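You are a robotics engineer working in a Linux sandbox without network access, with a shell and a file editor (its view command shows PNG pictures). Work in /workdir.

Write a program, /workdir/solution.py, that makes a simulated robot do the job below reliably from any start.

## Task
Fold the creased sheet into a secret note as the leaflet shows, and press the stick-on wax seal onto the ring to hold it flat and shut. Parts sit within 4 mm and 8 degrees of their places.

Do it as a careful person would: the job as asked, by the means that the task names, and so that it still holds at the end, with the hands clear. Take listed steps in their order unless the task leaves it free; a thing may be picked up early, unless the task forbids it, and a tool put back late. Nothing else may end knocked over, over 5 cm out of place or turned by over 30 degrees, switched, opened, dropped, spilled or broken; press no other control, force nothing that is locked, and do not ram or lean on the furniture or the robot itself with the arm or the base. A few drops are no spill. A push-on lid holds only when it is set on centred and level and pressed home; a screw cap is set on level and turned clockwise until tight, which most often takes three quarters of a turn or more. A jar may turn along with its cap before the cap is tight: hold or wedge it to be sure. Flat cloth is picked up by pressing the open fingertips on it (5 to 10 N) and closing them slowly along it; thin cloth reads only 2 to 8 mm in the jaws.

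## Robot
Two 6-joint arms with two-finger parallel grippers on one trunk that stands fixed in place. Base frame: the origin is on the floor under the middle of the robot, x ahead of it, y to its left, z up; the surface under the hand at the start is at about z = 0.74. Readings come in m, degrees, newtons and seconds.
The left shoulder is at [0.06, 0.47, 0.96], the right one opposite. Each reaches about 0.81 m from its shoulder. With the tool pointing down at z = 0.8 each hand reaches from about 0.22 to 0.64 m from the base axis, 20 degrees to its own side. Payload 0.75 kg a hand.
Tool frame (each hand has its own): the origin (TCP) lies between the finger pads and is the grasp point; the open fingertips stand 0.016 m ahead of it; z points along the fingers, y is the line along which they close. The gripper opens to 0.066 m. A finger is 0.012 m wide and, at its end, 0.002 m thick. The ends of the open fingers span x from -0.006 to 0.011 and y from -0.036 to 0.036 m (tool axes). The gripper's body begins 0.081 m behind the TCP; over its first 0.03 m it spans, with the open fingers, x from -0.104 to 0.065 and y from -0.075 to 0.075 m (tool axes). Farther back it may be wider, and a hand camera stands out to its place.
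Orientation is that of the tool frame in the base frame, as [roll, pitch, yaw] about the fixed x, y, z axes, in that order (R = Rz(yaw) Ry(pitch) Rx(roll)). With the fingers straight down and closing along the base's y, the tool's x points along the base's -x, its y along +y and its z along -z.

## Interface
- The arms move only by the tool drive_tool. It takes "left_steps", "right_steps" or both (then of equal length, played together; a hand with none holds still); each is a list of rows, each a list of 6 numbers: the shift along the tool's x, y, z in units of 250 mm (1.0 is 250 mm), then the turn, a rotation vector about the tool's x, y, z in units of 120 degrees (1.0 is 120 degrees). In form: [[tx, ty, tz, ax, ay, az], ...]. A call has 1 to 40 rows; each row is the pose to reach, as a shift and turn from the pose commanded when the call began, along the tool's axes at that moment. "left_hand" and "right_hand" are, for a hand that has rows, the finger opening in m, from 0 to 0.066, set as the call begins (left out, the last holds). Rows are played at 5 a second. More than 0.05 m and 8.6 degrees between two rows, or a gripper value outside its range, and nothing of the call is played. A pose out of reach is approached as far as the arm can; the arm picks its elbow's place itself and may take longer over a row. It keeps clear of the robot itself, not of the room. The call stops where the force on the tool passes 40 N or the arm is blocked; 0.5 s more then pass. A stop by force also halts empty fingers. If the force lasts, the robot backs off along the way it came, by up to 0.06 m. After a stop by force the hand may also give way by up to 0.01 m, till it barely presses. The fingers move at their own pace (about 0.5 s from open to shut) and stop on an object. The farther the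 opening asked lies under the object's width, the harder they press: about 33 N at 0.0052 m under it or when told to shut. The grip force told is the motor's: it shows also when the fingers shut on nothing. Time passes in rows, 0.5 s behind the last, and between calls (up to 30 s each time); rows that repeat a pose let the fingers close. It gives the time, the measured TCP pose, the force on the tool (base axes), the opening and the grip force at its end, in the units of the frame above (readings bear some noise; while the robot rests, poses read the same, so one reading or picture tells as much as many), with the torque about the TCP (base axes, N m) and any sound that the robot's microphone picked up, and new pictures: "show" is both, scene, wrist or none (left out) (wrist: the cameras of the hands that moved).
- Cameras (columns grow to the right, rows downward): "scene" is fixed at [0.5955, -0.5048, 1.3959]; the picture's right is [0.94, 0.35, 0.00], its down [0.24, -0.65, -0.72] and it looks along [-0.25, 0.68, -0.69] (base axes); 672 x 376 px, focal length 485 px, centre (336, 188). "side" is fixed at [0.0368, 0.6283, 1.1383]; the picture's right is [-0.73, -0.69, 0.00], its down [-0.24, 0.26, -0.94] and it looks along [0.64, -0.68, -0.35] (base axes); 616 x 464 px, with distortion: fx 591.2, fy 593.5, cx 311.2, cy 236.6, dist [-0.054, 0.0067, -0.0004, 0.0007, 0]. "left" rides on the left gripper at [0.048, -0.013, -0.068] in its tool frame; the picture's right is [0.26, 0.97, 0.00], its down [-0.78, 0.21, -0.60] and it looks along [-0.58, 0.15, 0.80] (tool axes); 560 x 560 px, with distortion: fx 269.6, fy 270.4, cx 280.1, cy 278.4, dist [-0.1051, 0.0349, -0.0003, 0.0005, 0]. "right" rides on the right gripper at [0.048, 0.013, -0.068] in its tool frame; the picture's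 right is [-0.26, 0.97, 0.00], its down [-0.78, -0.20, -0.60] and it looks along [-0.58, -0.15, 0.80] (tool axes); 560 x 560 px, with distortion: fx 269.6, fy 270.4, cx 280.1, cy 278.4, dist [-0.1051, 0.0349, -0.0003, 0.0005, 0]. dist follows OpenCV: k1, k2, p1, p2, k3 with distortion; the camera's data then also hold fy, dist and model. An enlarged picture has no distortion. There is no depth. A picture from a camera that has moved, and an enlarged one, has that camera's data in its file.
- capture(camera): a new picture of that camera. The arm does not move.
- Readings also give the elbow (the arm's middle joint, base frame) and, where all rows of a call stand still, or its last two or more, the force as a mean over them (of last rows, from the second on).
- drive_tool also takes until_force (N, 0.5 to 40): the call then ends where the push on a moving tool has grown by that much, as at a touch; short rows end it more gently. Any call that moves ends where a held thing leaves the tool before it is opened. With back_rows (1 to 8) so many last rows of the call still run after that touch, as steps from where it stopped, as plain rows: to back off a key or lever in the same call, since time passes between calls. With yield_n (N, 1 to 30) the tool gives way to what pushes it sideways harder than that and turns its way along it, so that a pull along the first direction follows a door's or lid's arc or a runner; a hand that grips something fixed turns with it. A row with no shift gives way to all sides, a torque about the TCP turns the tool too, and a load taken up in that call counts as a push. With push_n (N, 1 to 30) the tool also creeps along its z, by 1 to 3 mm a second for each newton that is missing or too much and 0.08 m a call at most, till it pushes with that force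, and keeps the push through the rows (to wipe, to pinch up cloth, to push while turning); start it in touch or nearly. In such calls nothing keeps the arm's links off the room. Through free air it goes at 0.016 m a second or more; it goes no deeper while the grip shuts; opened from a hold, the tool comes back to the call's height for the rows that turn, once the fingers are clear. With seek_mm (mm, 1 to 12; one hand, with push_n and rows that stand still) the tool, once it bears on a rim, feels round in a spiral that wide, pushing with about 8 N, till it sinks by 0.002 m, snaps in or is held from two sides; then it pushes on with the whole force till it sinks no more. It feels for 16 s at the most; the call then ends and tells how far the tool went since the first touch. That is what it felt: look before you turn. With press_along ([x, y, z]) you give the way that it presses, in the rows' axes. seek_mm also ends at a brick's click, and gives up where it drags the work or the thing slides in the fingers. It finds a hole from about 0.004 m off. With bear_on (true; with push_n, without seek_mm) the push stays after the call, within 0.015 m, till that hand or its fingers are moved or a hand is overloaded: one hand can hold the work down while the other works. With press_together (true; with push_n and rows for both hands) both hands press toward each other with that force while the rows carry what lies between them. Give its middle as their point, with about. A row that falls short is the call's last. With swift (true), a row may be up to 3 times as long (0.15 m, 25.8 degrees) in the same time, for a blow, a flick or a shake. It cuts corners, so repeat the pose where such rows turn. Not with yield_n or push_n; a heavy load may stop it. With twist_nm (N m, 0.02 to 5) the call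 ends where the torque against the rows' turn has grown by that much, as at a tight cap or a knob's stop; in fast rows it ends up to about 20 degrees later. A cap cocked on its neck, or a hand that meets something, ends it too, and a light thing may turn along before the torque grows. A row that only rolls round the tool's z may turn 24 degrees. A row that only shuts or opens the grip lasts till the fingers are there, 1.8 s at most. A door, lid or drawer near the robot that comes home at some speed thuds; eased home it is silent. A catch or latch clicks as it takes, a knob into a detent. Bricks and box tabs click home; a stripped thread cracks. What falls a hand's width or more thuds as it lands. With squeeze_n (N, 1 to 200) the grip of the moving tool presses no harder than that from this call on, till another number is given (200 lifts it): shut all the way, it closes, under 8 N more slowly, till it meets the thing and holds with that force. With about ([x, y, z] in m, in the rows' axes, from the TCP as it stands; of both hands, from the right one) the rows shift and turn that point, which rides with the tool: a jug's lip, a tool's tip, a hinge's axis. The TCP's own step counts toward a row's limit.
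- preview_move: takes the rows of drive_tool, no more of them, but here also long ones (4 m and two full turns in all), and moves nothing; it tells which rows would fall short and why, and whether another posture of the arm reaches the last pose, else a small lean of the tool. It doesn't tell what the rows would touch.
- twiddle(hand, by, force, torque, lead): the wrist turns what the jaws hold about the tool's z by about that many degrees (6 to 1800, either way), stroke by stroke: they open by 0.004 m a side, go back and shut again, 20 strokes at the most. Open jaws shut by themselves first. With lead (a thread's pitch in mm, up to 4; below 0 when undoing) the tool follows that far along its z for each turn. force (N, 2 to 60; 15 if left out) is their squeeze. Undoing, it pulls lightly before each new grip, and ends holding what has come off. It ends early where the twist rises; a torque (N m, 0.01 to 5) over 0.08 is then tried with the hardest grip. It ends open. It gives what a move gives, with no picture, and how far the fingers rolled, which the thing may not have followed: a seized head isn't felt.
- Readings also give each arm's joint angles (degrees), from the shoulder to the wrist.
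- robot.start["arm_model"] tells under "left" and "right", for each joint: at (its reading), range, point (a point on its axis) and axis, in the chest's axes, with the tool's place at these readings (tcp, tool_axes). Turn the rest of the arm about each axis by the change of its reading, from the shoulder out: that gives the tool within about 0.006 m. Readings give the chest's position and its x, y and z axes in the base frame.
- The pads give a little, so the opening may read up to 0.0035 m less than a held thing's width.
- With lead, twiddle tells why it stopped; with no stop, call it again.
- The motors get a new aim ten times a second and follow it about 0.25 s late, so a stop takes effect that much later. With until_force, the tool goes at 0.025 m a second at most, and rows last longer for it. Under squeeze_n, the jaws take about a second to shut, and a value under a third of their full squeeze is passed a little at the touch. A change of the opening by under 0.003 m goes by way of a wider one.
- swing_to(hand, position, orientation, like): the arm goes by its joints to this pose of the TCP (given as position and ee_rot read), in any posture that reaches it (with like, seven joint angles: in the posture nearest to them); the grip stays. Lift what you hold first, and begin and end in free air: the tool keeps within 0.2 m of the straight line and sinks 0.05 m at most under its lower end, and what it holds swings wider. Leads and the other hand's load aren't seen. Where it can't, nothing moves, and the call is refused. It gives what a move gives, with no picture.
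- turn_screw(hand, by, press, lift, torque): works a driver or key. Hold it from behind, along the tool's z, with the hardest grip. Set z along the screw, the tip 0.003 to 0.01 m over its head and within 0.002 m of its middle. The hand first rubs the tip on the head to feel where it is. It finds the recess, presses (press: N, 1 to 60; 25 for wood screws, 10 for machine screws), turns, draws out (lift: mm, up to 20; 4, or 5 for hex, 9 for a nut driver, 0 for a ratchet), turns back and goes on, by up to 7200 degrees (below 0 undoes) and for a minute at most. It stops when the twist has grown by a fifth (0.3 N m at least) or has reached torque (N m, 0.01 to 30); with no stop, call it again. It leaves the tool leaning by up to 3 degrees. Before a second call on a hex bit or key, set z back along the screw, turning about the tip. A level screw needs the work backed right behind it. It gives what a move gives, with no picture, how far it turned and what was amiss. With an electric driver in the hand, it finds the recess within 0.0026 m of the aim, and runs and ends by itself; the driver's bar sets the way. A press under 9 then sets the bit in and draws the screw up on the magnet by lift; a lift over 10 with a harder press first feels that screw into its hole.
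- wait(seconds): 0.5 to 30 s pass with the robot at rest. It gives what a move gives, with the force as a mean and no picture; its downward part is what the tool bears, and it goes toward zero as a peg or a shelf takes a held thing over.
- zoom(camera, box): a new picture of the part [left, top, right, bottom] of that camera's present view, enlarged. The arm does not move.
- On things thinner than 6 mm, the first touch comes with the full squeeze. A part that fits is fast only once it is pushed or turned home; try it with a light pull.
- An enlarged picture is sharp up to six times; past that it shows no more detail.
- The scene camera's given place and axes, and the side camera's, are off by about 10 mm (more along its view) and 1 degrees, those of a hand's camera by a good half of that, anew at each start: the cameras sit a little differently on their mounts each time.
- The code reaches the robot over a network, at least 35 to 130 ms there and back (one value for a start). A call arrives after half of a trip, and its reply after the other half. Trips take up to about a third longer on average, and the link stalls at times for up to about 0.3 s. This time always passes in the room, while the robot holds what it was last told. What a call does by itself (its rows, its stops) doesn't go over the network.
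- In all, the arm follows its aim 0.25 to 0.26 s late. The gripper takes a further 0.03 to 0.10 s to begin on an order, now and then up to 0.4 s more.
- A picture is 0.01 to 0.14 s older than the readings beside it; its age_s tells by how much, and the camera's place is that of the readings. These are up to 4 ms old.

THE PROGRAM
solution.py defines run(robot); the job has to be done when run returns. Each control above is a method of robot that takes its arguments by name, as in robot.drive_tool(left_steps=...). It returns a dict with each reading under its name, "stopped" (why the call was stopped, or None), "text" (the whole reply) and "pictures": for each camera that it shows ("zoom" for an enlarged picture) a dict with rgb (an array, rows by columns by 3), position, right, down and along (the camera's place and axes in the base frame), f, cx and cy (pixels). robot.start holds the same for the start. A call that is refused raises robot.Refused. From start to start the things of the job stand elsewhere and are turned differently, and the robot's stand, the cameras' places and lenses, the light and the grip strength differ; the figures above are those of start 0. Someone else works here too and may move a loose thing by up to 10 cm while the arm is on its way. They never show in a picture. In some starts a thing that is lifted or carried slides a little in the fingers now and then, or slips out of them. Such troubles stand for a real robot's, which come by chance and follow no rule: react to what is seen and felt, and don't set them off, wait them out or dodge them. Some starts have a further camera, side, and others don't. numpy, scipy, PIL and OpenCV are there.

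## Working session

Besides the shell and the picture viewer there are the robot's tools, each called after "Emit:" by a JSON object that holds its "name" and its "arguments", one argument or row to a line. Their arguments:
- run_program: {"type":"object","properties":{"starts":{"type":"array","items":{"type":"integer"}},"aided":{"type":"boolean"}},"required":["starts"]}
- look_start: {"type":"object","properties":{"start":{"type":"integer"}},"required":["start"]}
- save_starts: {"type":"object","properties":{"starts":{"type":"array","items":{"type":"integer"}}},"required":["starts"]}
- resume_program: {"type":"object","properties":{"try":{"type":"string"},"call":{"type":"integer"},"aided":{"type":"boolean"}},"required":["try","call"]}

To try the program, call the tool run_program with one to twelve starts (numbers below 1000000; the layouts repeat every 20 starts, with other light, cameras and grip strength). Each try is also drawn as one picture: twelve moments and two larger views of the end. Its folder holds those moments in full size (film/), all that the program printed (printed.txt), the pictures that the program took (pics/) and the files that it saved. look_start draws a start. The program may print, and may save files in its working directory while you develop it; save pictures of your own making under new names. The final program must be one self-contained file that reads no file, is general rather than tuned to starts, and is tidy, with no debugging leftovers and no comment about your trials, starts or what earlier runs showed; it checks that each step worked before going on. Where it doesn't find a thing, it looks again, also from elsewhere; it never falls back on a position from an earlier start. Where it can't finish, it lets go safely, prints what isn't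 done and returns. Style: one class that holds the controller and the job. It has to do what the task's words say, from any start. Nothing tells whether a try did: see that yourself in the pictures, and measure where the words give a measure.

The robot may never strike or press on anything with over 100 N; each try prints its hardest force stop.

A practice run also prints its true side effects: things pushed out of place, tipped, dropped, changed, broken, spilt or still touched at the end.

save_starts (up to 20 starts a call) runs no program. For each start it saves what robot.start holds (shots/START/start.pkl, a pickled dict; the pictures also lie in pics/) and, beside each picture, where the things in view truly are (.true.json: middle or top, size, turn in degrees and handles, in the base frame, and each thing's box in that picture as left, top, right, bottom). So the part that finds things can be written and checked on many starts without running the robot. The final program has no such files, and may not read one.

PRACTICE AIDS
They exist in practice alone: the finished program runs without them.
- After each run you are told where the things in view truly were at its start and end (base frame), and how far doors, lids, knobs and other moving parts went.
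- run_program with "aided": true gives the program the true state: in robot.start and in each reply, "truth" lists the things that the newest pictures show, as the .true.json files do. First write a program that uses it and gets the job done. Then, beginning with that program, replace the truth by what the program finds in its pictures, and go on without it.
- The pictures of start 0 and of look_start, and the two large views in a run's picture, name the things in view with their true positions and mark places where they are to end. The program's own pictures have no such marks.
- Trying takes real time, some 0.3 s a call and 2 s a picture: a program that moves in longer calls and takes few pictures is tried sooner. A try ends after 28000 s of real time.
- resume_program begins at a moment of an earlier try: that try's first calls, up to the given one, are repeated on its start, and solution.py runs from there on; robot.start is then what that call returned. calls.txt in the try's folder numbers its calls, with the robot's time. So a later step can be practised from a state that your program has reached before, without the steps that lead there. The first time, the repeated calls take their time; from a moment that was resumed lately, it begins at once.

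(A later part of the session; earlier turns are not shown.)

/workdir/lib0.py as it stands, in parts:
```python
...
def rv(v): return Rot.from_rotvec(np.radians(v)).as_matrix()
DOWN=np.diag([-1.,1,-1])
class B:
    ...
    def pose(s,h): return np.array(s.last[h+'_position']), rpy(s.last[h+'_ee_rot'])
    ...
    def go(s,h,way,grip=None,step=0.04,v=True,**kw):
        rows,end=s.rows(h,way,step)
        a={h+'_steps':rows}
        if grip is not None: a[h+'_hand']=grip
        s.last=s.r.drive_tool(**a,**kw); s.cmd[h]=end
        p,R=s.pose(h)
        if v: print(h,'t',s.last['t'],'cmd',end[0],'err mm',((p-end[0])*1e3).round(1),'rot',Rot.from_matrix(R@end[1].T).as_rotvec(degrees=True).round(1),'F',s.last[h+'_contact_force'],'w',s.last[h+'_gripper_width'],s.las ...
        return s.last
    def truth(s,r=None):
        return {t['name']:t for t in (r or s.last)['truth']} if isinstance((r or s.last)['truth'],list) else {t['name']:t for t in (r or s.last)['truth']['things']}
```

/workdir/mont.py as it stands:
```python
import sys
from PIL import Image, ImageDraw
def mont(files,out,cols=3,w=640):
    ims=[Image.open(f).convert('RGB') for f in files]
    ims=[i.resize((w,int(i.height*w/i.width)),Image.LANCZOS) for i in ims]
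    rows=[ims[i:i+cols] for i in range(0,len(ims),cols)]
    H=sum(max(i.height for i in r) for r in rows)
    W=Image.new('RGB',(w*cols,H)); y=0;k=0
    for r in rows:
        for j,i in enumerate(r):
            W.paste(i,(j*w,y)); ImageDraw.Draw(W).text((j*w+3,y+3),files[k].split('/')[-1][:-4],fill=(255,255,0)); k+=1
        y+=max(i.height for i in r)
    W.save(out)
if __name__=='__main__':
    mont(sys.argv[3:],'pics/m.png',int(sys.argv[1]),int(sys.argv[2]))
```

View /workdir/pics/m.png

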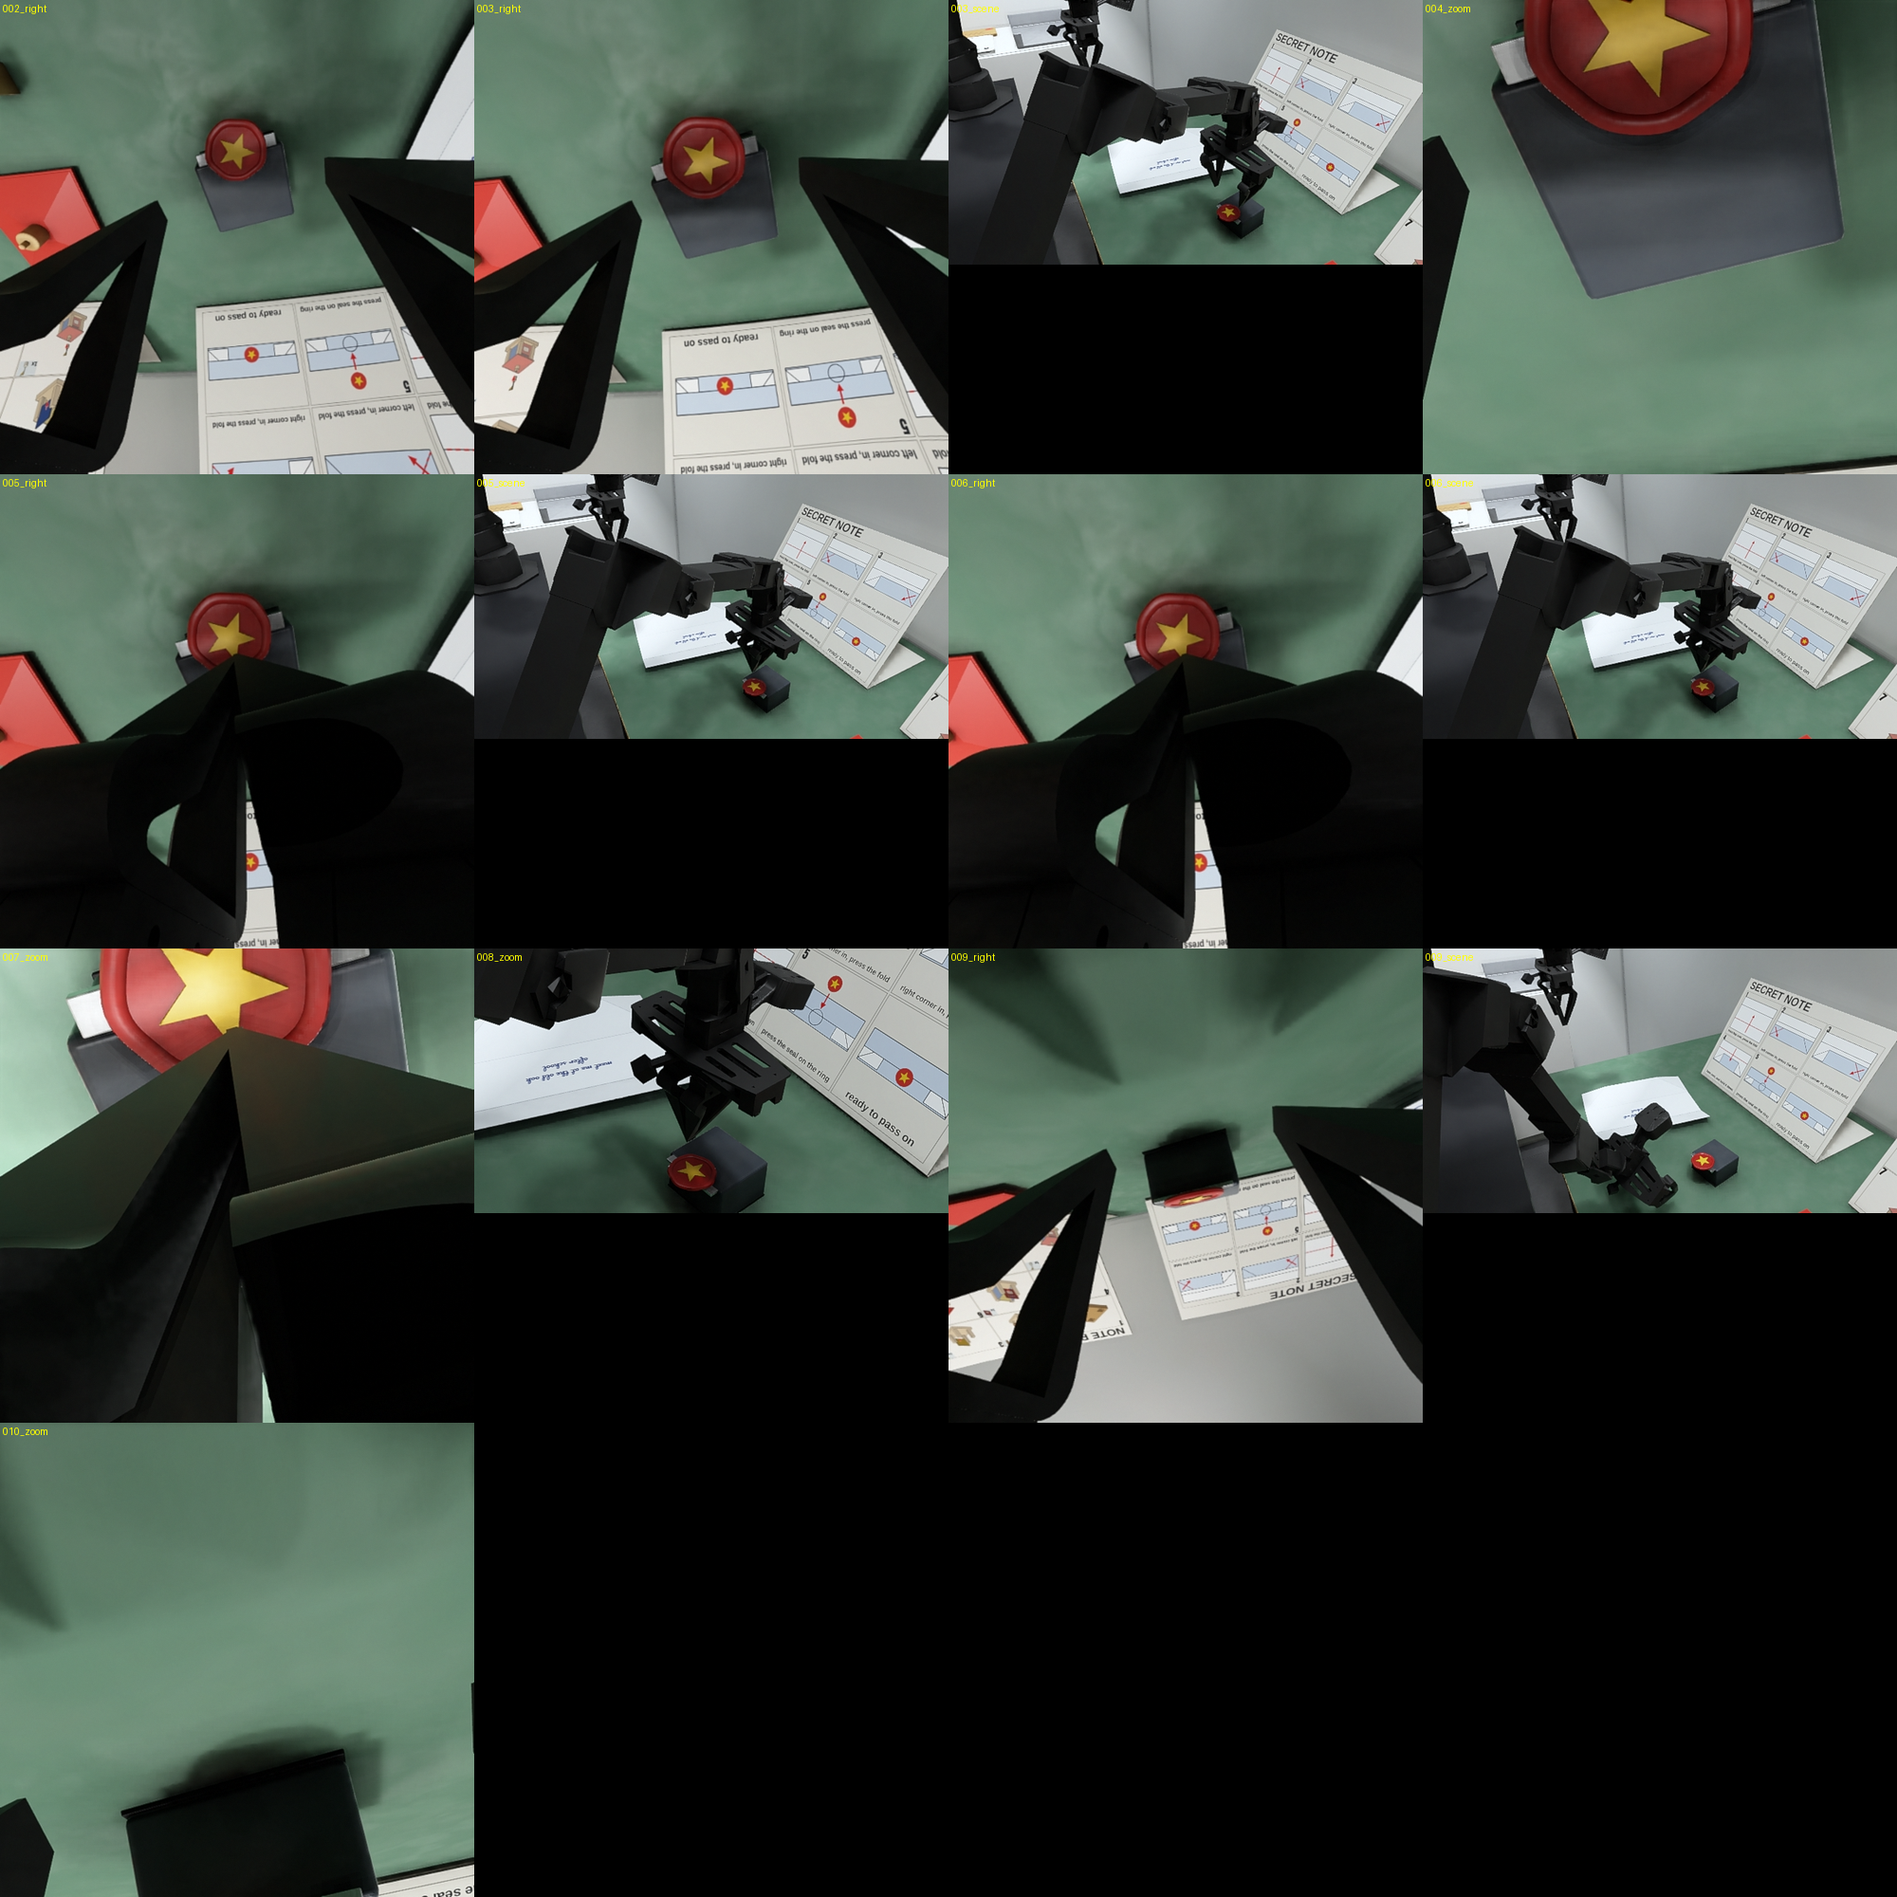

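```bash
cd /workdir; cat >> lib0.py <<'E'
    def st(s,tag='',r=None):
        T=s.truth(r); o=tag+' | '
        for n in ('front flap','left corner','right corner','hem'):
            t=T.get('creased sheet '+n); o+=f"{n[:5]} {t['now'] if t else None} "
        t=T.get('creased sheet')
        if t: o+=f"sheet {t['centre']} {t['yaw']} tilt {t['tilt']}"
        print(o)
    def frame(s,r=None):
        T=s.truth(r); t=T['creased sheet']; y=np.radians(t['yaw'])
        s.c=np.array([*t['centre'][:2],0.74]); s.S=np.array([[-np.cos(y),-np.sin(y),0],[-np.sin(y),np.cos(y),0],[0,0,1]]).T
    def tool(s,lean_az,lean,roll=0):
        # tip points toward azimuth lean_az (base), leaning by lean
        return rv([0,0,lean_az])@rv([0,-lean,0])@DOWN@rv([0,0,roll])
    def tip(s,uvz,R): return (s.c+s.S@np.array(uvz)-R@np.array([0.0025,0,0.016]),R)
E
cat > ex.py <<'E'
def run(robot):
    b=B(robot); b.frame(); b.st('start')
    az=np.degrees(np.arctan2(b.S[1,1],b.S[0,1]))
    RL=b.tool(az-180,30); RR=b.tool(az,35)
    b.go('left',[b.tip([0.03,0.03,0.1],RL),b.tip([0.03,0.03,0.02],RL)],show='both')
    r=b.go('left',[b.tip([0.03,0.03,0.02],RL)]*8,push_n=4,bear_on=True,press_along=[float(x) for x in RL.T@[0,0,-1]]); print(r['text'][:600]); b.st('held')
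    b.go('right',[b.tip([0,-0.14,0.12],RR),b.tip([0,-0.14,0.02],RR)],grip=0)
    b.go('right',[b.tip([0,-0.14,0.005],RR)],show='both'); b.st('low')
    b.go('right',[b.tip([0,-0.095,0.005],RR)],step=0.01,show='scene'); b.st('under')
    for a in (30,60,90,120):
        b.go('right',[b.tip([0,-0.046-0.045*np.cos(np.radians(a)),0.045*np.sin(np.radians(a))],RR)],step=0.01); b.st(str(a)); robot.capture(camera='side')
    b.go('right',[b.tip([0,-0.14,0.12],RR)],show='scene'); b.st('away')
    b.last=robot.wait(seconds=5); b.st('wait')
E
cat lib0.py ex.py > solution.py
```

```text
(no output)
```

Emit:
{"name": "run_program", "arguments": {
  "starts": [9],
  "aided": true
}}

```text
start 9: the program ran to its end; ended at 24 s after 15 calls; force stops 1, the hardest at 40 N; side effects: wj note is still touched; picture: runs/006_start9/film.png
truly, at the start (base frame, m): creased sheet middle [0.424, 0.106, 0.74], turned -24.0 degrees; stick-on wax seal middle [0.434, -0.175, 0.787], turned -71.0 degrees; creased sheet left corner middle [0.279, 0.069, 0.751], turned to -16.0 degrees (shut -180.0, open 0.0); creased sheet front flap middle [0.392, 0.036, 0.75], turned to 17.8 degrees (shut 180.0, open 0.0); creased sheet hem middle [0.453, 0.171, 0.749], turned to 19.9 degrees (shut 180.0, open 0.0); seal holder middle [0.464, -0.165, 0.762], turned -71.0 degrees; grooved post middle [0.365, -0.365, 0.785], turned 0.0 degrees; creased sheet right corner middle [0.492, -0.027, 0.751], turned to -16.0 degrees (shut -180.0, open 0.0); grooved post middle [0.43, -0.365, 0.785], turned 180.0 degrees; grooved post middle [0.365, -0.43, 0.785], turned -90.0 degrees; grooved post middle [0.43, -0.43, 0.785], turned -90.0 degrees
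truly, at the end (base frame, m): creased sheet middle [0.447, 0.151, 0.74], turned -20.0 degrees; stick-on wax seal middle [0.434, -0.175, 0.787], turned -71.0 degrees; creased sheet front flap middle [0.422, 0.081, 0.754], turned to 25.6 degrees (shut 180.0, open 0.0); creased sheet hem middle [0.472, 0.218, 0.749], turned to 19.8 degrees (shut 180.0, open 0.0); creased sheet left corner middle [0.306, 0.105, 0.757], turned to -16.0 degrees (shut -180.0, open 0.0); creased sheet right corner middle [0.526, 0.025, 0.757], turned to -16.0 degrees (shut -180.0, open 0.0); seal holder middle [0.464, -0.165, 0.762], turned -71.0 degrees; grooved post middle [0.365, -0.365, 0.785], turned 0.0 degrees; grooved post middle [0.43, -0.365, 0.785], turned 180.0 degrees; grooved post middle [0.365, -0.43, 0.785], turned -90.0 degrees; grooved post middle [0.43, -0.43, 0.785], turned -90.0 degrees; leaflet middle [0.804, -0.007, 0.873], turned -94.0 degrees; post box roof middle [0.56, -0.395, 0.765], turned -90.0 degrees
truly, parts that move: creased sheet left corner turns from -180 (shut) to 0 (open) degrees: -16 at the start, -16 to -16 on the way, -16 at the end; creased sheet front flap turns from 180 (shut) to 0 (open) degrees: 17.8 at the start, 17.6 to 59.5 on the way, 25.6 at the end; creased sheet hem turns from 180 (shut) to 0 (open) degrees: 19.9 at the start, 19.7 to 19.9 on the way, 19.8 at the end; creased sheet right corner turns from -180 (shut) to 0 (open) degrees: -16 at the start, -16 to -16 on the way, -16 at the end
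 0.0663 
t: 6.2
left_position: [0.4103, 0.1479, 0.76]
left_ee_rot: [179.7, 30.5, 65.5]
left_contact_force: [-0.6, 1.4, 2.9]
left_mean force: [-0.12, 0.08, 3.21]
left_still pressing with: 4
left_torque: [0.01, 0.19, -0.18]
left_gripper_width: 0.0663
left_grasp_force: 0.1
left_joint angles: [30.4, 41.4, 0.0, 94.0, 41.7, 49.1, -113.3]
left_elbow: [0.2692, 0.3473, 1.1449]
right_position: [0.3239, -0.1378, 1.0444]
right_ee_rot: [-179.3, -0.8, -179.7]
right_contact_force: [-1.0, -1.8, -1.0]
right_mean force: [-1.4, -1.49, -0.55]
right_torque: [-0.01, 0.0, -0.02]
right_gripper_width: 0.0663
right_grasp_force:
held | front 17.8 left  -16.0 right -16.0 hem 19.9 sheet [0.424, 0.106, 0.74] -24.0 tilt 0
right t 9.3 cmd [ 0.3642 -0.0284  0.7745] err mm [0.  3.1 6.8] rot [ 0.3 -0.3  0.7] F [-0.1, 0.6, 2.9] w 0.0 
right t 10.2 cmd [ 0.3642 -0.0284  0.7595] err mm [-0.4  1.7  4.2] rot [ 0.2 -0.   0.5] F [-1.1, -2.7, 3.9] w 0.0 
low | front 17.6 left  -16.0 right -16.0 hem 19.9 sheet [0.424, 0.105, 0.74] -24.0 tilt 0
right t 11.8 cmd [0.3825 0.0127 0.7595] err mm [  1.1 -17.9   1.7] rot [-0.1  0.8 -0.7] F [3.8, 3.4, -0.9] w 0.0 stopped in row 5 (right hand): the force on the tool passed its limit at 40 N (the readings are from after the stop); the commanded pose is now the measured one
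under | front 18.0 left  -16.0 right -16.0 hem 19.9 sheet [0.432, 0.112, 0.74] -23.0 tilt 0
right t 13.0 cmd [0.3865 0.0219 0.777 ] err mm [ -3.  -24.1 -11.2] rot [-1.5  1.6 -0.9] F [-0.7, -1.6, -4.6] w 0.0 
30 | front 19.3 left  -16.0 right -16.0 hem 19.9 sheet [0.432, 0.113, 0.74] -23.0 tilt 0
right t 14.2 cmd [0.3932 0.0369 0.7935] err mm [ -1.9 -24.3  -8.8] rot [-1.2  1.4 -0.9] F [-1.7, -3.0, -3.7] w 0.0 
60 | front 36.2 left  -16.0 right -16.0 hem 19.8 sheet [0.436, 0.12, 0.74] -22.0 tilt 0
right t 15.5 cmd [0.4024 0.0575 0.7995] err mm [  0.3 -21.1   3.9] rot [-0.3  0.7 -1. ] F [-7.3, -9.1, 3.0] w 0.0 
90 | front 59.3 left  -16.0 right -16.0 hem 19.7 sheet [0.438, 0.125, 0.74] -21.0 tilt 0
right t 16.8 cmd [0.4115 0.078  0.7935] err mm [  0.9 -20.7   3.8] rot [-0.2  0.7 -1. ] F [-7.1, -11.1, 2.3] w 0.0 
120 | front 54.8 left  -16.0 right -16.0 hem 19.8 sheet [0.447, 0.151, 0.74] -20.0 tilt 0
right t 18.2 cmd [ 0.3642 -0.0284  0.8745] err mm [ -0.5 -16.4  -4.2] rot [-0.9  1.1 -0.6] F [5.1, 8.0, -3.0] w 0.0 
away | front 25.6 left  -16.0 right -16.0 hem 19.8 sheet [0.447, 0.151, 0.74] -20.0 tilt 0
wait | front 25.6 left  -16.0 right -16.0 hem 19.8 sheet [0.447, 0.151, 0.74] -20.0 tilt 0
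```

```bash
cd /workdir; cat > last.sh <<'E'
#!/bin/bash
# last.sh cols width pattern
d=$(ls -d runs/* | tail -1); python3 mont.py $1 $2 $(ls $d/pics/*.png | grep -v 000_ | grep -E "$3")
E
chmod +x last.sh; ./last.sh 4 450 .
```

```text
(no output)
```

View /workdir/pics/m.png

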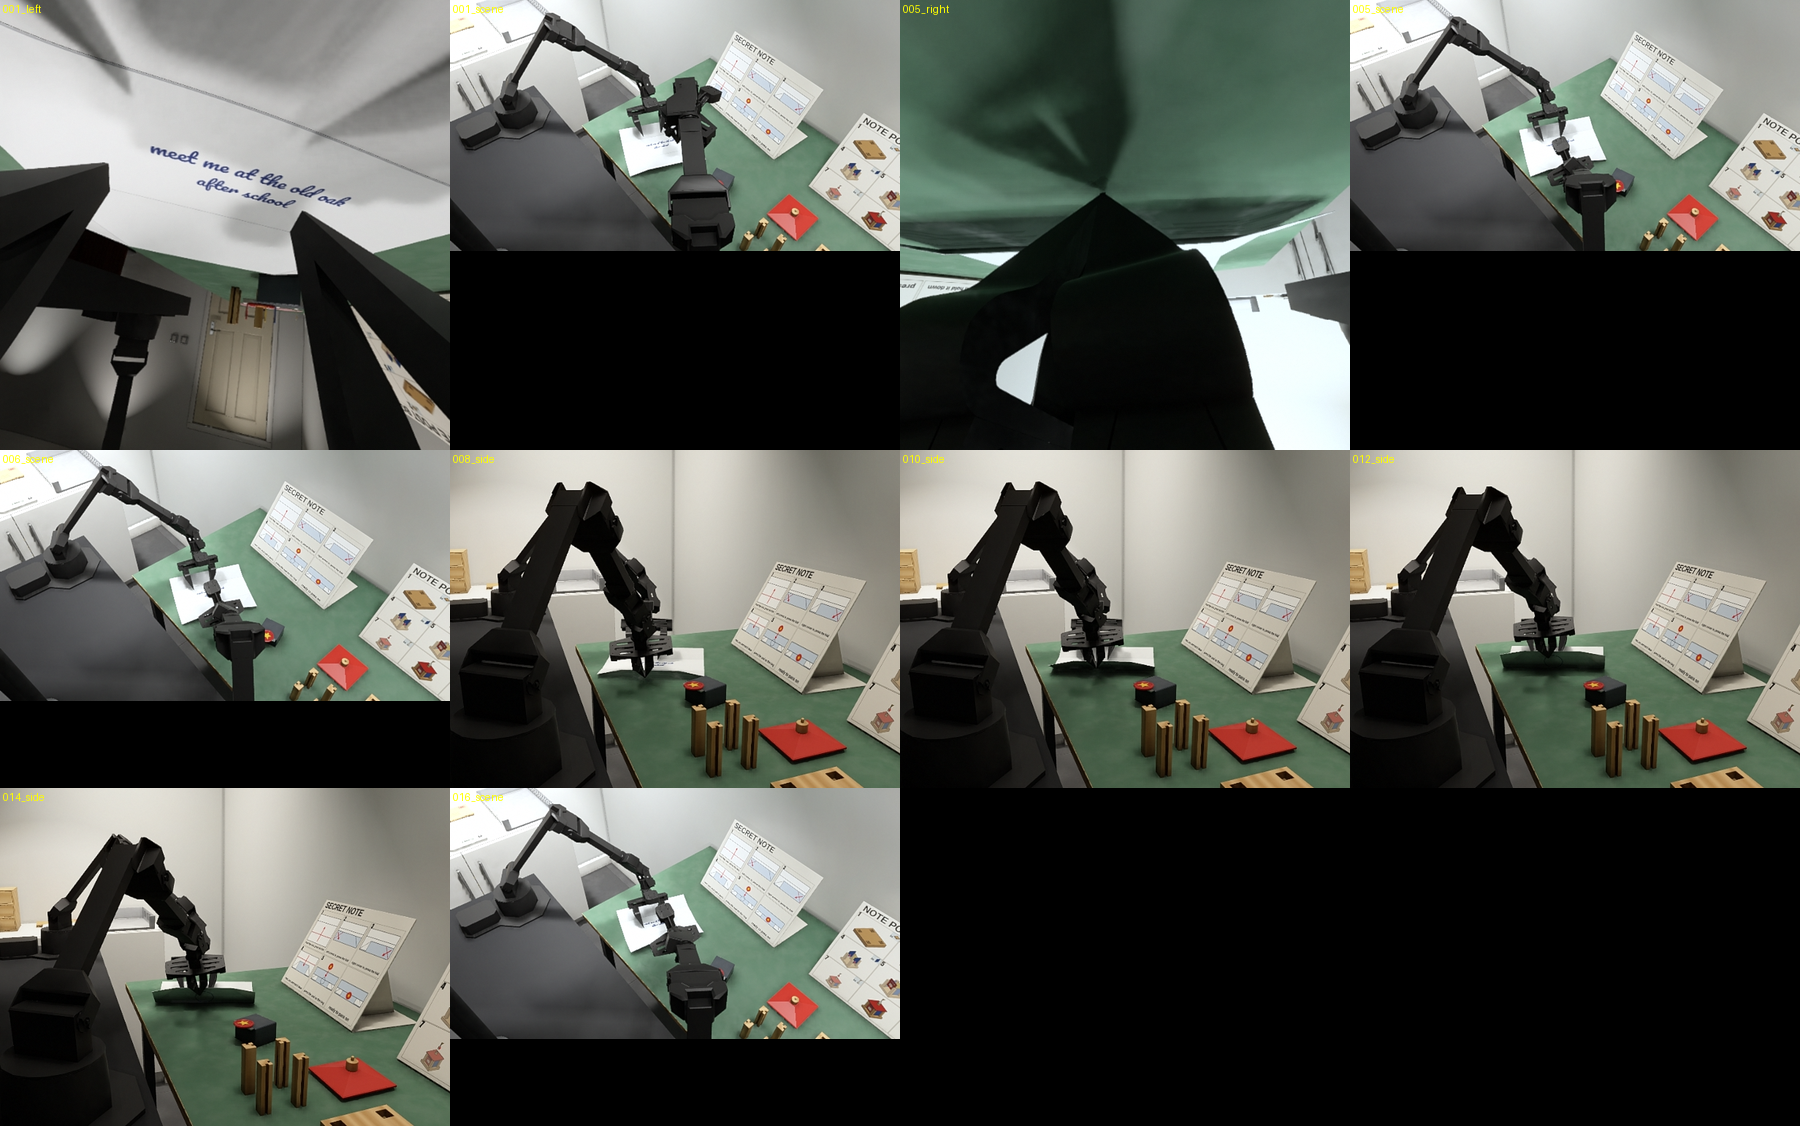

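```bash
cd /workdir; cat > ex.py <<'E'
def run(robot):
    b=B(robot); P=robot.start['pictures']['scene']
    C=np.array(P['position']); print(C)
    p=np.array([0.40,-0.10,0.93])
    d=p-C; d/=np.linalg.norm(d); z=np.array([0,0,-1.]); z-=d*(z@d); z/=np.linalg.norm(z)
    def shot():
        q=b.pose('right')[0]-z*0.05-C
        u=P['cx']+P['f']*(q@P['right'])/(q@P['along']); v=P['cy']+P['f']*(q@P['down'])/(q@P['along'])
        r=robot.zoom(camera='scene',box=[int(u-110),int(max(0,v-75)),int(u+110),int(max(0,v-75)+150)])
        print(b.pose('right'), 'mm/px',1e3*np.linalg.norm(q)/r['pictures']['zoom']['f'])
    b.go('left',[(np.array([0.3,0.35,1.0]),DOWN)])
    x=-d; R=np.array([x,np.cross(z,x),z]).T
    b.go('right',[(p,R)]*3); shot()
    b.go('right',[(p,R)]*4,grip=0); shot()
    R=R@rv([0,0,90])
    b.go('right',[(p,R)]*3); shot()
E
cat lib0.py ex.py > solution.py
```

```text
(no output)
```

Emit:
{"name": "run_program", "arguments": {
  "starts": [1],
  "aided": true
}}

```text
start 1: the program ran to its end; ended at 9 s after 7 calls; force stops 0; side effects: none; picture: runs/007_start1/film.png
truly, at the start (base frame, m): creased sheet middle [0.404, 0.055, 0.74], turned -58.0 degrees; stick-on wax seal middle [0.388, -0.222, 0.787], turned -105.0 degrees; creased sheet left corner middle [0.263, 0.105, 0.751], turned to -16.0 degrees (shut -180.0, open 0.0); creased sheet front flap middle [0.34, 0.015, 0.75], turned to 17.8 degrees (shut 180.0, open 0.0); creased sheet hem middle [0.465, 0.093, 0.749], turned to 19.9 degrees (shut 180.0, open 0.0); creased sheet right corner middle [0.388, -0.094, 0.751], turned to -16.0 degrees (shut -180.0, open 0.0); seal holder middle [0.418, -0.23, 0.762], turned -105.0 degrees; leaflet middle [0.681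, -0.048, 0.873], turned -98.0 degrees; grooved post middle [0.33, -0.465, 0.785], turned -180.0 degrees; grooved post middle [0.265, -0.465, 0.785], turned 0.0 degrees
truly, at the end (base frame, m): creased sheet middle [0.404, 0.055, 0.74], turned -58.0 degrees; stick-on wax seal middle [0.388, -0.222, 0.787], turned -105.0 degrees; creased sheet right corner middle [0.388, -0.094, 0.751], turned to -16.0 degrees (shut -180.0, open 0.0); seal holder middle [0.418, -0.23, 0.762], turned -105.0 degrees; creased sheet front flap middle [0.34, 0.015, 0.75], turned to 17.8 degrees (shut 180.0, open 0.0); creased sheet hem middle [0.465, 0.093, 0.749], turned to 19.9 degrees (shut 180.0, open 0.0); creased sheet left corner middle [0.263, 0.105, 0.751], turned to -16.0 degrees (shut -180.0, open 0.0); leaflet middle [0.681, -0.048, 0.873], turned -98.0 degrees; grooved post middle [0.33, -0.465, 0.785], turned -180.0 degrees; grooved post middle [0.265, -0.465, 0.785], turned 0.0 degrees; post box roof middle [0.46, -0.495, 0.765], turned -90.0 degrees
truly, parts that move: creased sheet left corner turns from -180 (shut) to 0 (open) degrees: -16 at the start, -16 to -16 on the way, -16 at the end; creased sheet front flap turns from 180 (shut) to 0 (open) degrees: 17.8 at the start, 17.8 to 17.8 on the way, 17.8 at the end; creased sheet hem turns from 180 (shut) to 0 (open) degrees: 19.9 at the start, 19.9 to 19.9 on the way, 19.9 at the end; creased sheet right corner turns from -180 (shut) to 0 (open) degrees: -16 at the start, -16 to -16 on the way, -16 at the end
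[-0.1201 -0.4237  1.2871]
left t 2.1 cmd [0.3  0.35 1.  ] err mm [2.2 0.2 0.7] rot [-0.6 -0.   0.1] F [6.4, -3.7, 0.6] w 0.066 
right t 3.9 cmd [ 0.4  -0.1   0.93] err mm [-7.9 -7.2 12.4] rot [ 0.7 -2.9 -3.1] F [-10.4, -11.3, -1.9] w 0.0662 
(array([ 0.3921, -0.1072,  0.9424]), array([[-0.781 , -0.4819, -0.3973],
       [-0.4223,  0.8761, -0.2327],
       [ 0.4602, -0.0139, -0.8877]])) mm/px 0.5375153864836001
right t 5.8 cmd [ 0.4  -0.1   0.93] err mm [-8.  -7.3 11.4] rot [ 0.9 -2.8 -2.7] F [0.6, 1.9, 1.8] w 0.0 
(array([ 0.392 , -0.1073,  0.9414]), array([[-0.7773, -0.4882, -0.397 ],
       [-0.4291,  0.8727, -0.2331],
       [ 0.4602, -0.0108, -0.8877]])) mm/px 0.5377546667112972
right t 9.3 cmd [ 0.4  -0.1   0.93] err mm [-7.6 -6.7  9.8] rot [ 1.  -2.5 -2.5] F [5.8, 4.8, 2.6] w 0.0 
(array([ 0.3924, -0.1067,  0.9398]), array([[-0.4909,  0.7737, -0.4006],
       [ 0.8712,  0.4322, -0.2328],
       [-0.007 , -0.4633, -0.8862]])) mm/px 0.5387484354553127
```

```bash
cd /workdir; ./last.sh 3 640 zoom; python3 -c "
from PIL import Image; import numpy as np
a=np.array(Image.open('pics/m.png'))/255.; Image.fromarray((a**0.55*255).astype('uint8')).save('pics/m.png')"; python3 -c "
from PIL import Image; import glob; print(Image.open(sorted(glob.glob('runs/007*/pics/*zoom.png'))[0]).size)"
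```

```text
(672, 376)
```

View /workdir/pics/m.png

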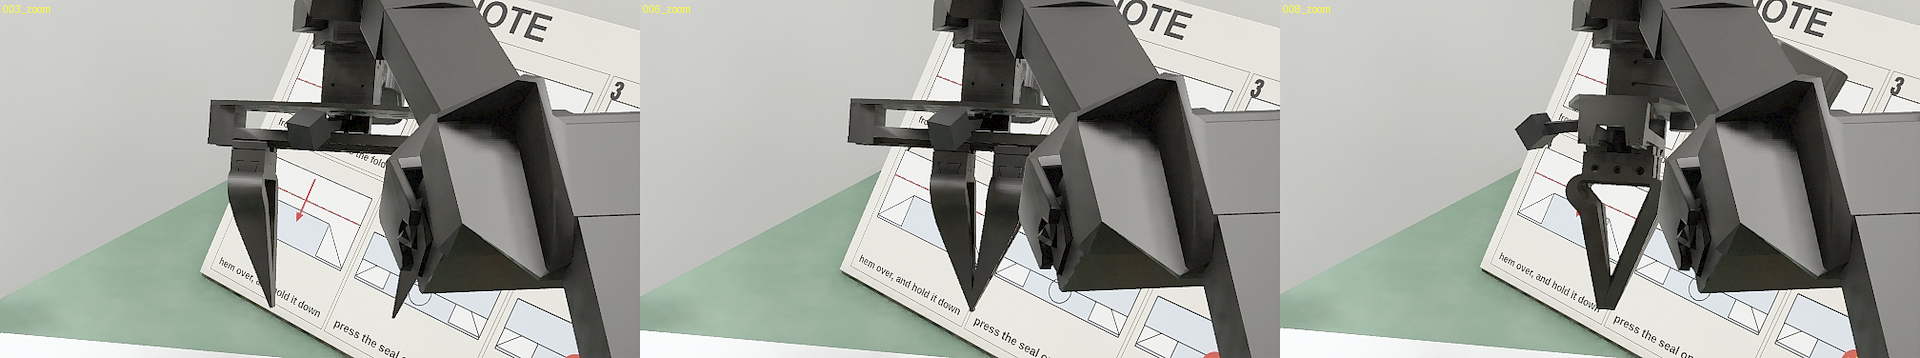

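```bash
cd /workdir
cat >> lib0.py <<'E'
    def spat(s,uvz,R,w=0.066):
        sg=-np.sign(R[2,1])
        return (s.c+s.S@np.array(uvz)-R@np.array([0.0,sg*(w/2+0.001),0.016]),R)
    def press(s,h,n,rows=8,**kw):
        p,R=s.cmd[h]
        r=s.go(h,[(p,R)]*rows,push_n=n,press_along=[float(x) for x in R.T@[0,0,-1]],**kw)
        print('   ',[l for l in r['text'].split('\n') if not any(k in l for k in ('position','ee_rot','torque','gripper_w','grasp','joint','elbow','chest','contact_f'))])
        s.cmd[h]=s.pose(h)
        return r
E
cat > ex.py <<'E'
def run(robot):
    b=B(robot); b.frame(); b.st('start')
    az=np.degrees(np.arctan2(b.S[1,1],b.S[0,1]))
    RL=b.tool(az-180,35); RR=b.tool(az,45,90)
    b.go('left',[b.tip([0.05,0.035,0.1],RL),b.tip([0.05,0.035,0.015],RL)])
    b.press('left',6,bear_on=True); b.st('held')
    b.go('right',[b.spat([0,-0.135,0.12],RR),b.spat([0,-0.135,0.02],RR)])
    b.go('right',[b.spat([0,-0.135,0.001],RR)],show='both'); b.st('low')
    b.go('right',[b.spat([0,-0.095,0.003],RR)],step=0.01,show='both'); b.st('under')
    for a in (30,60,90,120,150):
        b.go('right',[b.spat([0,-0.046-0.04*np.cos(np.radians(a)),0.04*np.sin(np.radians(a))],RR)],step=0.01); b.st(str(a))
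    robot.capture(camera='side')
    b.go('right',[b.spat([0,-0.015,0.005],RR)],step=0.01,show='both'); b.st('down')
    b.go('right',[b.spat([0,-0.03,0.1],RR)]); b.st('away')
    b.last=robot.wait(seconds=5); b.st('wait')
    for n,v in ((3,-0.02),(10,-0.02),(3,-0.036),(10,-0.036),(20,-0.036)):
        b.go('right',[b.spat([0,v,0.05],RR),b.spat([0,v,0.01],RR)]); b.st('near')
        b.press('right',n); b.st('pressed')
        p,R=b.cmd['right']; b.go('right',[(p+[0,0,0.08],R)]); b.st('after %s %s'%(n,v))
    robot.capture(camera='side')
E
cat lib0.py ex.py > solution.py
```

```text
(no output)
```

Emit:
{"name": "run_program", "arguments": {
  "starts": [9],
  "aided": true
}}

```text
start 9: the program ran to its end; ended at 48 s after 30 calls; force stops 0; side effects: wj note is still touched; wj note hem is still touched; picture: runs/008_start9/film.png
truly, at the start (base frame, m): creased sheet middle [0.424, 0.106, 0.74], turned -24.0 degrees; stick-on wax seal middle [0.434, -0.175, 0.787], turned -71.0 degrees; creased sheet left corner middle [0.279, 0.069, 0.751], turned to -16.0 degrees (shut -180.0, open 0.0); creased sheet front flap middle [0.392, 0.036, 0.75], turned to 17.8 degrees (shut 180.0, open 0.0); creased sheet hem middle [0.453, 0.171, 0.749], turned to 19.9 degrees (shut 180.0, open 0.0); seal holder middle [0.464, -0.165, 0.762], turned -71.0 degrees; grooved post middle [0.365, -0.365, 0.785], turned 0.0 degrees; creased sheet right corner middle [0.492, -0.027, 0.751], turned to -16.0 degrees (shut -180.0, open 0.0); grooved post middle [0.43, -0.365, 0.785], turned 180.0 degrees; grooved post middle [0.365, -0.43, 0.785], turned -90.0 degrees; grooved post middle [0.43, -0.43, 0.785], turned -90.0 degrees
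truly, at the end (base frame, m): creased sheet middle [0.428, 0.101, 0.74], turned -24.0 degrees; stick-on wax seal middle [0.434, -0.175, 0.787], turned -71.0 degrees; creased sheet hem middle [0.457, 0.167, 0.75], turned to 20.6 degrees (shut 180.0, open 0.0); creased sheet front flap middle [0.398, 0.034, 0.754], turned to 26.8 degrees (shut 180.0, open 0.0); creased sheet left corner middle [0.284, 0.068, 0.761], turned to -3.3 degrees (shut -180.0, open 0.0); creased sheet right corner middle [0.499, -0.028, 0.761], turned to -3.3 degrees (shut -180.0, open 0.0); seal holder middle [0.464, -0.165, 0.762], turned -71.0 degrees; leaflet middle [0.804, -0.007, 0.873], turned -94.0 degrees
truly, parts that move: creased sheet left corner turns from -180 (shut) to 0 (open) degrees: -16 at the start, -16 to -3.1 on the way, -3.3 at the end; creased sheet front flap turns from 180 (shut) to 0 (open) degrees: 17.8 at the start, 17.7 to 169.8 on the way, 26.8 at the end; creased sheet hem turns from 180 (shut) to 0 (open) degrees: 19.9 at the start, 19.9 to 20.6 on the way, 20.6 at the end; creased sheet right corner turns from -180 (shut) to 0 (open) degrees: -16 at the start, -16 to -3 on the way, -3.3 at the end
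0 tilt 0
right t 34.6 cmd [0.4264 0.1042 0.9173] err mm [ -9.1 -11.9 -61.7] rot [-5.7  3.7  0.6] F [0.0, 0.2, -4.8] w 0.0661 
after 10 -0.02 | front 82.0 left  -16.0 right -16.0 hem 19.9 sheet [0.429, 0.102, 0.74] -24.0 tilt 0
right t 36.2 cmd [0.4145 0.0847 0.7854] err mm [-7.7 -9.4 -6.8] rot [-1.6  1.8  0.3] F [-12.7, -20.4, 30.2] w 0.0656 
near | front 22.0 left  -3.1 right -3.0 hem 19.9 sheet [0.429, 0.102, 0.74] -24.0 tilt 0
right t 38.4 cmd [0.4145 0.0847 0.7854] err mm [-8.7 -9.6 -6.6] rot [-2.4  1.7  0.6] F [1.7, 0.0, 10.7] w 0.0653 
    ['t: 38.4', 'left_mean force: [0.02, 1.46, 9.74]', 'left_still pressing with: 6', 'right_mean force: [-1.55, -1.86, 9.97]']
pressed | front 24.1 left  -3.1 right -3.0 hem 19.9 sheet [0.429, 0.102, 0.74] -24.0 tilt 0
right t 39.3 cmd [0.4058 0.0751 0.8588] err mm [ -6.4  -7.1 -36.6] rot [-2.9  1.9  0.2] F [0.2, 0.5, -5.8] w 0.0663 
after 3 -0.036 | front 24.8 left  -3.3 right -3.3 hem 20.6 sheet [0.428, 0.101, 0.74] -24.0 tilt 0
right t 40.5 cmd [0.4145 0.0847 0.7854] err mm [-4.  -3.4 -6.2] rot [-1.2  1.   0.3] F [-6.0, -8.4, 12.6] w 0.0656 
near | front 26.1 left  -3.3 right -3.3 hem 20.6 sheet [0.428, 0.101, 0.74] -24.0 tilt 0
right t 42.6 cmd [0.4145 0.0847 0.7854] err mm [-3.4 -2.7 -6.1] rot [-0.9  0.9  0.2] F [-5.9, -8.5, 12.7] w 0.0654 
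    ['t: 42.6', 'left_mean force: [0.5, 1.28, 9.73]', 'left_still pressing with: 6', 'right_mean force: [-6.37, -8.73, 12.67]']
pressed | front 26.1 left  -3.3 right -3.3 hem 20.6 sheet [0.428, 0.101, 0.74] -24.0 tilt 0
right t 43.6 cmd [0.4111 0.082  0.8593] err mm [ -4.   -4.5 -30.5] rot [-2.   1.2  0.1] F [2.2, 3.3, -6.2] w 0.066 
after 10 -0.036 | front 26.1 left  -3.3 right -3.3 hem 20.6 sheet [0.428, 0.101, 0.74] -24.0 tilt 0
right t 44.8 cmd [0.4145 0.0847 0.7854] err mm [-1.3 -2.3 -5.7] rot [-0.4 -0.1  0.2] F [-6.0, -8.4, 9.8] w 0.0659 
near | front 26.2 left  -3.3 right -3.3 hem 20.6 sheet [0.428, 0.101, 0.74] -24.0 tilt 0
right t 46.9 cmd [0.4145 0.0847 0.7854] err mm [ 3.8  3.5 -5.9] rot [ 1.4 -0.8 -0.5] F [-6.0, -6.6, 18.2] w 0.065 
    ['t: 46.9', 'left_mean force: [-0.09, 1.47, 9.74]', 'left_still pressing with: 6', 'right_mean force: [-7.52, -10.05, 18.16]']
pressed | front 26.7 left  -3.3 right -3.3 hem 20.6 sheet [0.428, 0.101, 0.74] -24.0 tilt 0
right t 47.9 cmd [0.4183 0.0882 0.8595] err mm [ -5.3  -6.3 -41. ] rot [-3.   1.7  0.5] F [2.6, 5.4, -4.7] w 0.0659 
after 20 -0.036 | front 26.8 left  -3.3 right -3.3 hem 20.6 sheet [0.428, 0.101, 0.74] -24.0 tilt 0
```

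```bash
cd /workdir; ./last.sh 4 400 .; cat $(ls -d runs/* | tail -1)/printed.txt | head -32
```

```text
start | front 17.8 left  -16.0 right -16.0 hem 19.9 sheet [0.424, 0.106, 0.74] -24.0 tilt 0
left t 4.2 cmd [0.3955 0.1648 0.7695] err mm [-1.7 -1.4  4. ] rot [-0.3  0.4 -0.4] F [-3.8, 1.2, 3.1] w 0.0663 
left t 6.3 cmd [0.3955 0.1648 0.7695] err mm [ -1.1  -2.6 -14.8] rot [-0.7  0.1 -0.4] F [-6.9, 5.7, 12.2] w 0.0659 
    ['t: 6.3', 'left_mean force: [-5.31, 3.71, 6.09]', 'left_still pressing with: 6', 'right_mean force: [-1.08, -1.46, -0.45]']
held | front 17.7 left  -16.0 right -16.0 hem 19.9 sheet [0.425, 0.104, 0.74] -24.0 tilt 0
right t 9.0 cmd [ 0.3743 -0.0057  0.7954] err mm [2.2 2.6 6. ] rot [ 0.2 -0.4  0.3] F [-0.7, -0.4, 2.3] w 0.0663 
right t 10.0 cmd [ 0.3743 -0.0057  0.7764] err mm [1.7 0.1 3.6] rot [-0.2 -0.1 -0.1] F [-1.7, -4.0, 4.3] w 0.0663 
low | front 17.7 left  -16.0 right -16.0 hem 19.9 sheet [0.426, 0.104, 0.74] -24.0 tilt 0
right t 11.5 cmd [0.3905 0.0308 0.7784] err mm [ 1.5 -1.9  2.5] rot [ 0.   0.3 -0.2] F [-3.3, -6.1, 5.7] w 0.0663 
under | front 22.0 left  -16.0 right -16.0 hem 19.9 sheet [0.426, 0.103, 0.74] -24.0 tilt 0
right t 13.1 cmd [0.3964 0.044  0.7954] err mm [ 1.6 -3.4 -1. ] rot [-0.3  0.3 -0.5] F [-3.3, -4.9, 3.4] w 0.0663 
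30 | front 38.0 left  -16.0 right -16.0 hem 19.9 sheet [0.426, 0.103, 0.74] -24.0 tilt 0
right t 14.2 cmd [0.4023 0.0573 0.81  ] err mm [ 1.7 -2.9  1.7] rot [-0.1  0.  -0.4] F [-6.3, -7.7, 3.3] w 0.0663 
60 | front 66.2 left  -16.0 right -16.0 hem 19.9 sheet [0.426, 0.103, 0.741] -24.0 tilt 1
right t 15.4 cmd [0.4105 0.0756 0.8154] err mm [ 1.8 -2.6  1.6] rot [-0.2  0.1 -0.3] F [-6.8, -8.8, 2.6] w 0.0663 
90 | front 99.1 left  -16.0 right -16.0 hem 19.9 sheet [0.426, 0.103, 0.74] -24.0 tilt 0
right t 16.5 cmd [0.4186 0.0939 0.81  ] err mm [ 1.8 -2.7  2. ] rot [-0.2  0.1 -0.4] F [-6.5, -9.9, 2.8] w 0.0663 
120 | front 127.0 left  -16.0 right -16.0 hem 19.9 sheet [0.426, 0.103, 0.74] -24.0 tilt 0
right t 17.7 cmd [0.4246 0.1073 0.7954] err mm [ 2.3 -2.8  1.4] rot [-0.2 -0.  -0.3] F [-6.7, -9.5, 3.7] w 0.0663 
150 | front 156.7 left  -16.0 right -16.0 hem 19.9 sheet [0.427, 0.103, 0.74] -24.0 tilt 0
right t 18.7 cmd [0.4231 0.1039 0.7804] err mm [3.7 0.9 7.3] rot [ 0.2 -0.3 -0.2] F [1.5, 1.8, 4.7] w 0.0663 
down | front 169.8 left  -16.0 right -16.0 hem 19.9 sheet [0.427, 0.103, 0.74] -24.0 tilt 0
right t 19.9 cmd [0.417  0.0902 0.8754] err mm [ -1.2   0.7 -13.8] rot [-0.9  0.5  0. ] F [7.7, 10.8, -4.4] w 0.0663 
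away | front 92.3 left  -16.0 right -16.0 hem 19.9 sheet [0.427, 0.103, 0.74] -24.0 tilt 0
wait | front 86.5 left  -16.0 right -16.0 hem 19.9 sheet [0.427, 0.102, 0.74] -24.0 tilt 0
right t 26.8 cmd [0.421  0.0994 0.7854] err mm [10.1 13.  51. ] rot [ 4.2 -2.7 -0.8] F [-5.5, -7.7, 24.4] w 0.0623 
near | front 107.2 left  -16.0 right -16.0 hem 19.9 sheet [0.427, 0.102, 0.74] -24.0 tilt 0
right t 29.0 cmd [0.421  0.0994 0.7854] err mm [ 6.5  7.8 52.1] rot [ 2.1 -1.4 -0.5] F [3.7, 5.5, 9.3] w 0.0643 
    ['t: 29.0', 'left_mean force: [-1.26, 2.14, 9.77]', 'left_still pressing with: 6', 'right_mean force: [3.12, 3.76, 13.52]']
pressed | front 100.5 left  -16.0 right -16.0 hem 19.9 sheet [0.427, 0.102, 0.74] -24.0 tilt 0
right t 29.9 cmd [0.4275 0.1072 0.9175] err mm [ -7.9 -11.2 -53.9] rot [-5.   2.9  0.7] F [1.4, 0.7, -7.9] w 0.0654 
after 3 -0.02 | front 86.9 left  -16.0 right -16.0 hem 19.9 sheet [0.428, 0.102, 0.74] -24.0 tilt 0
```

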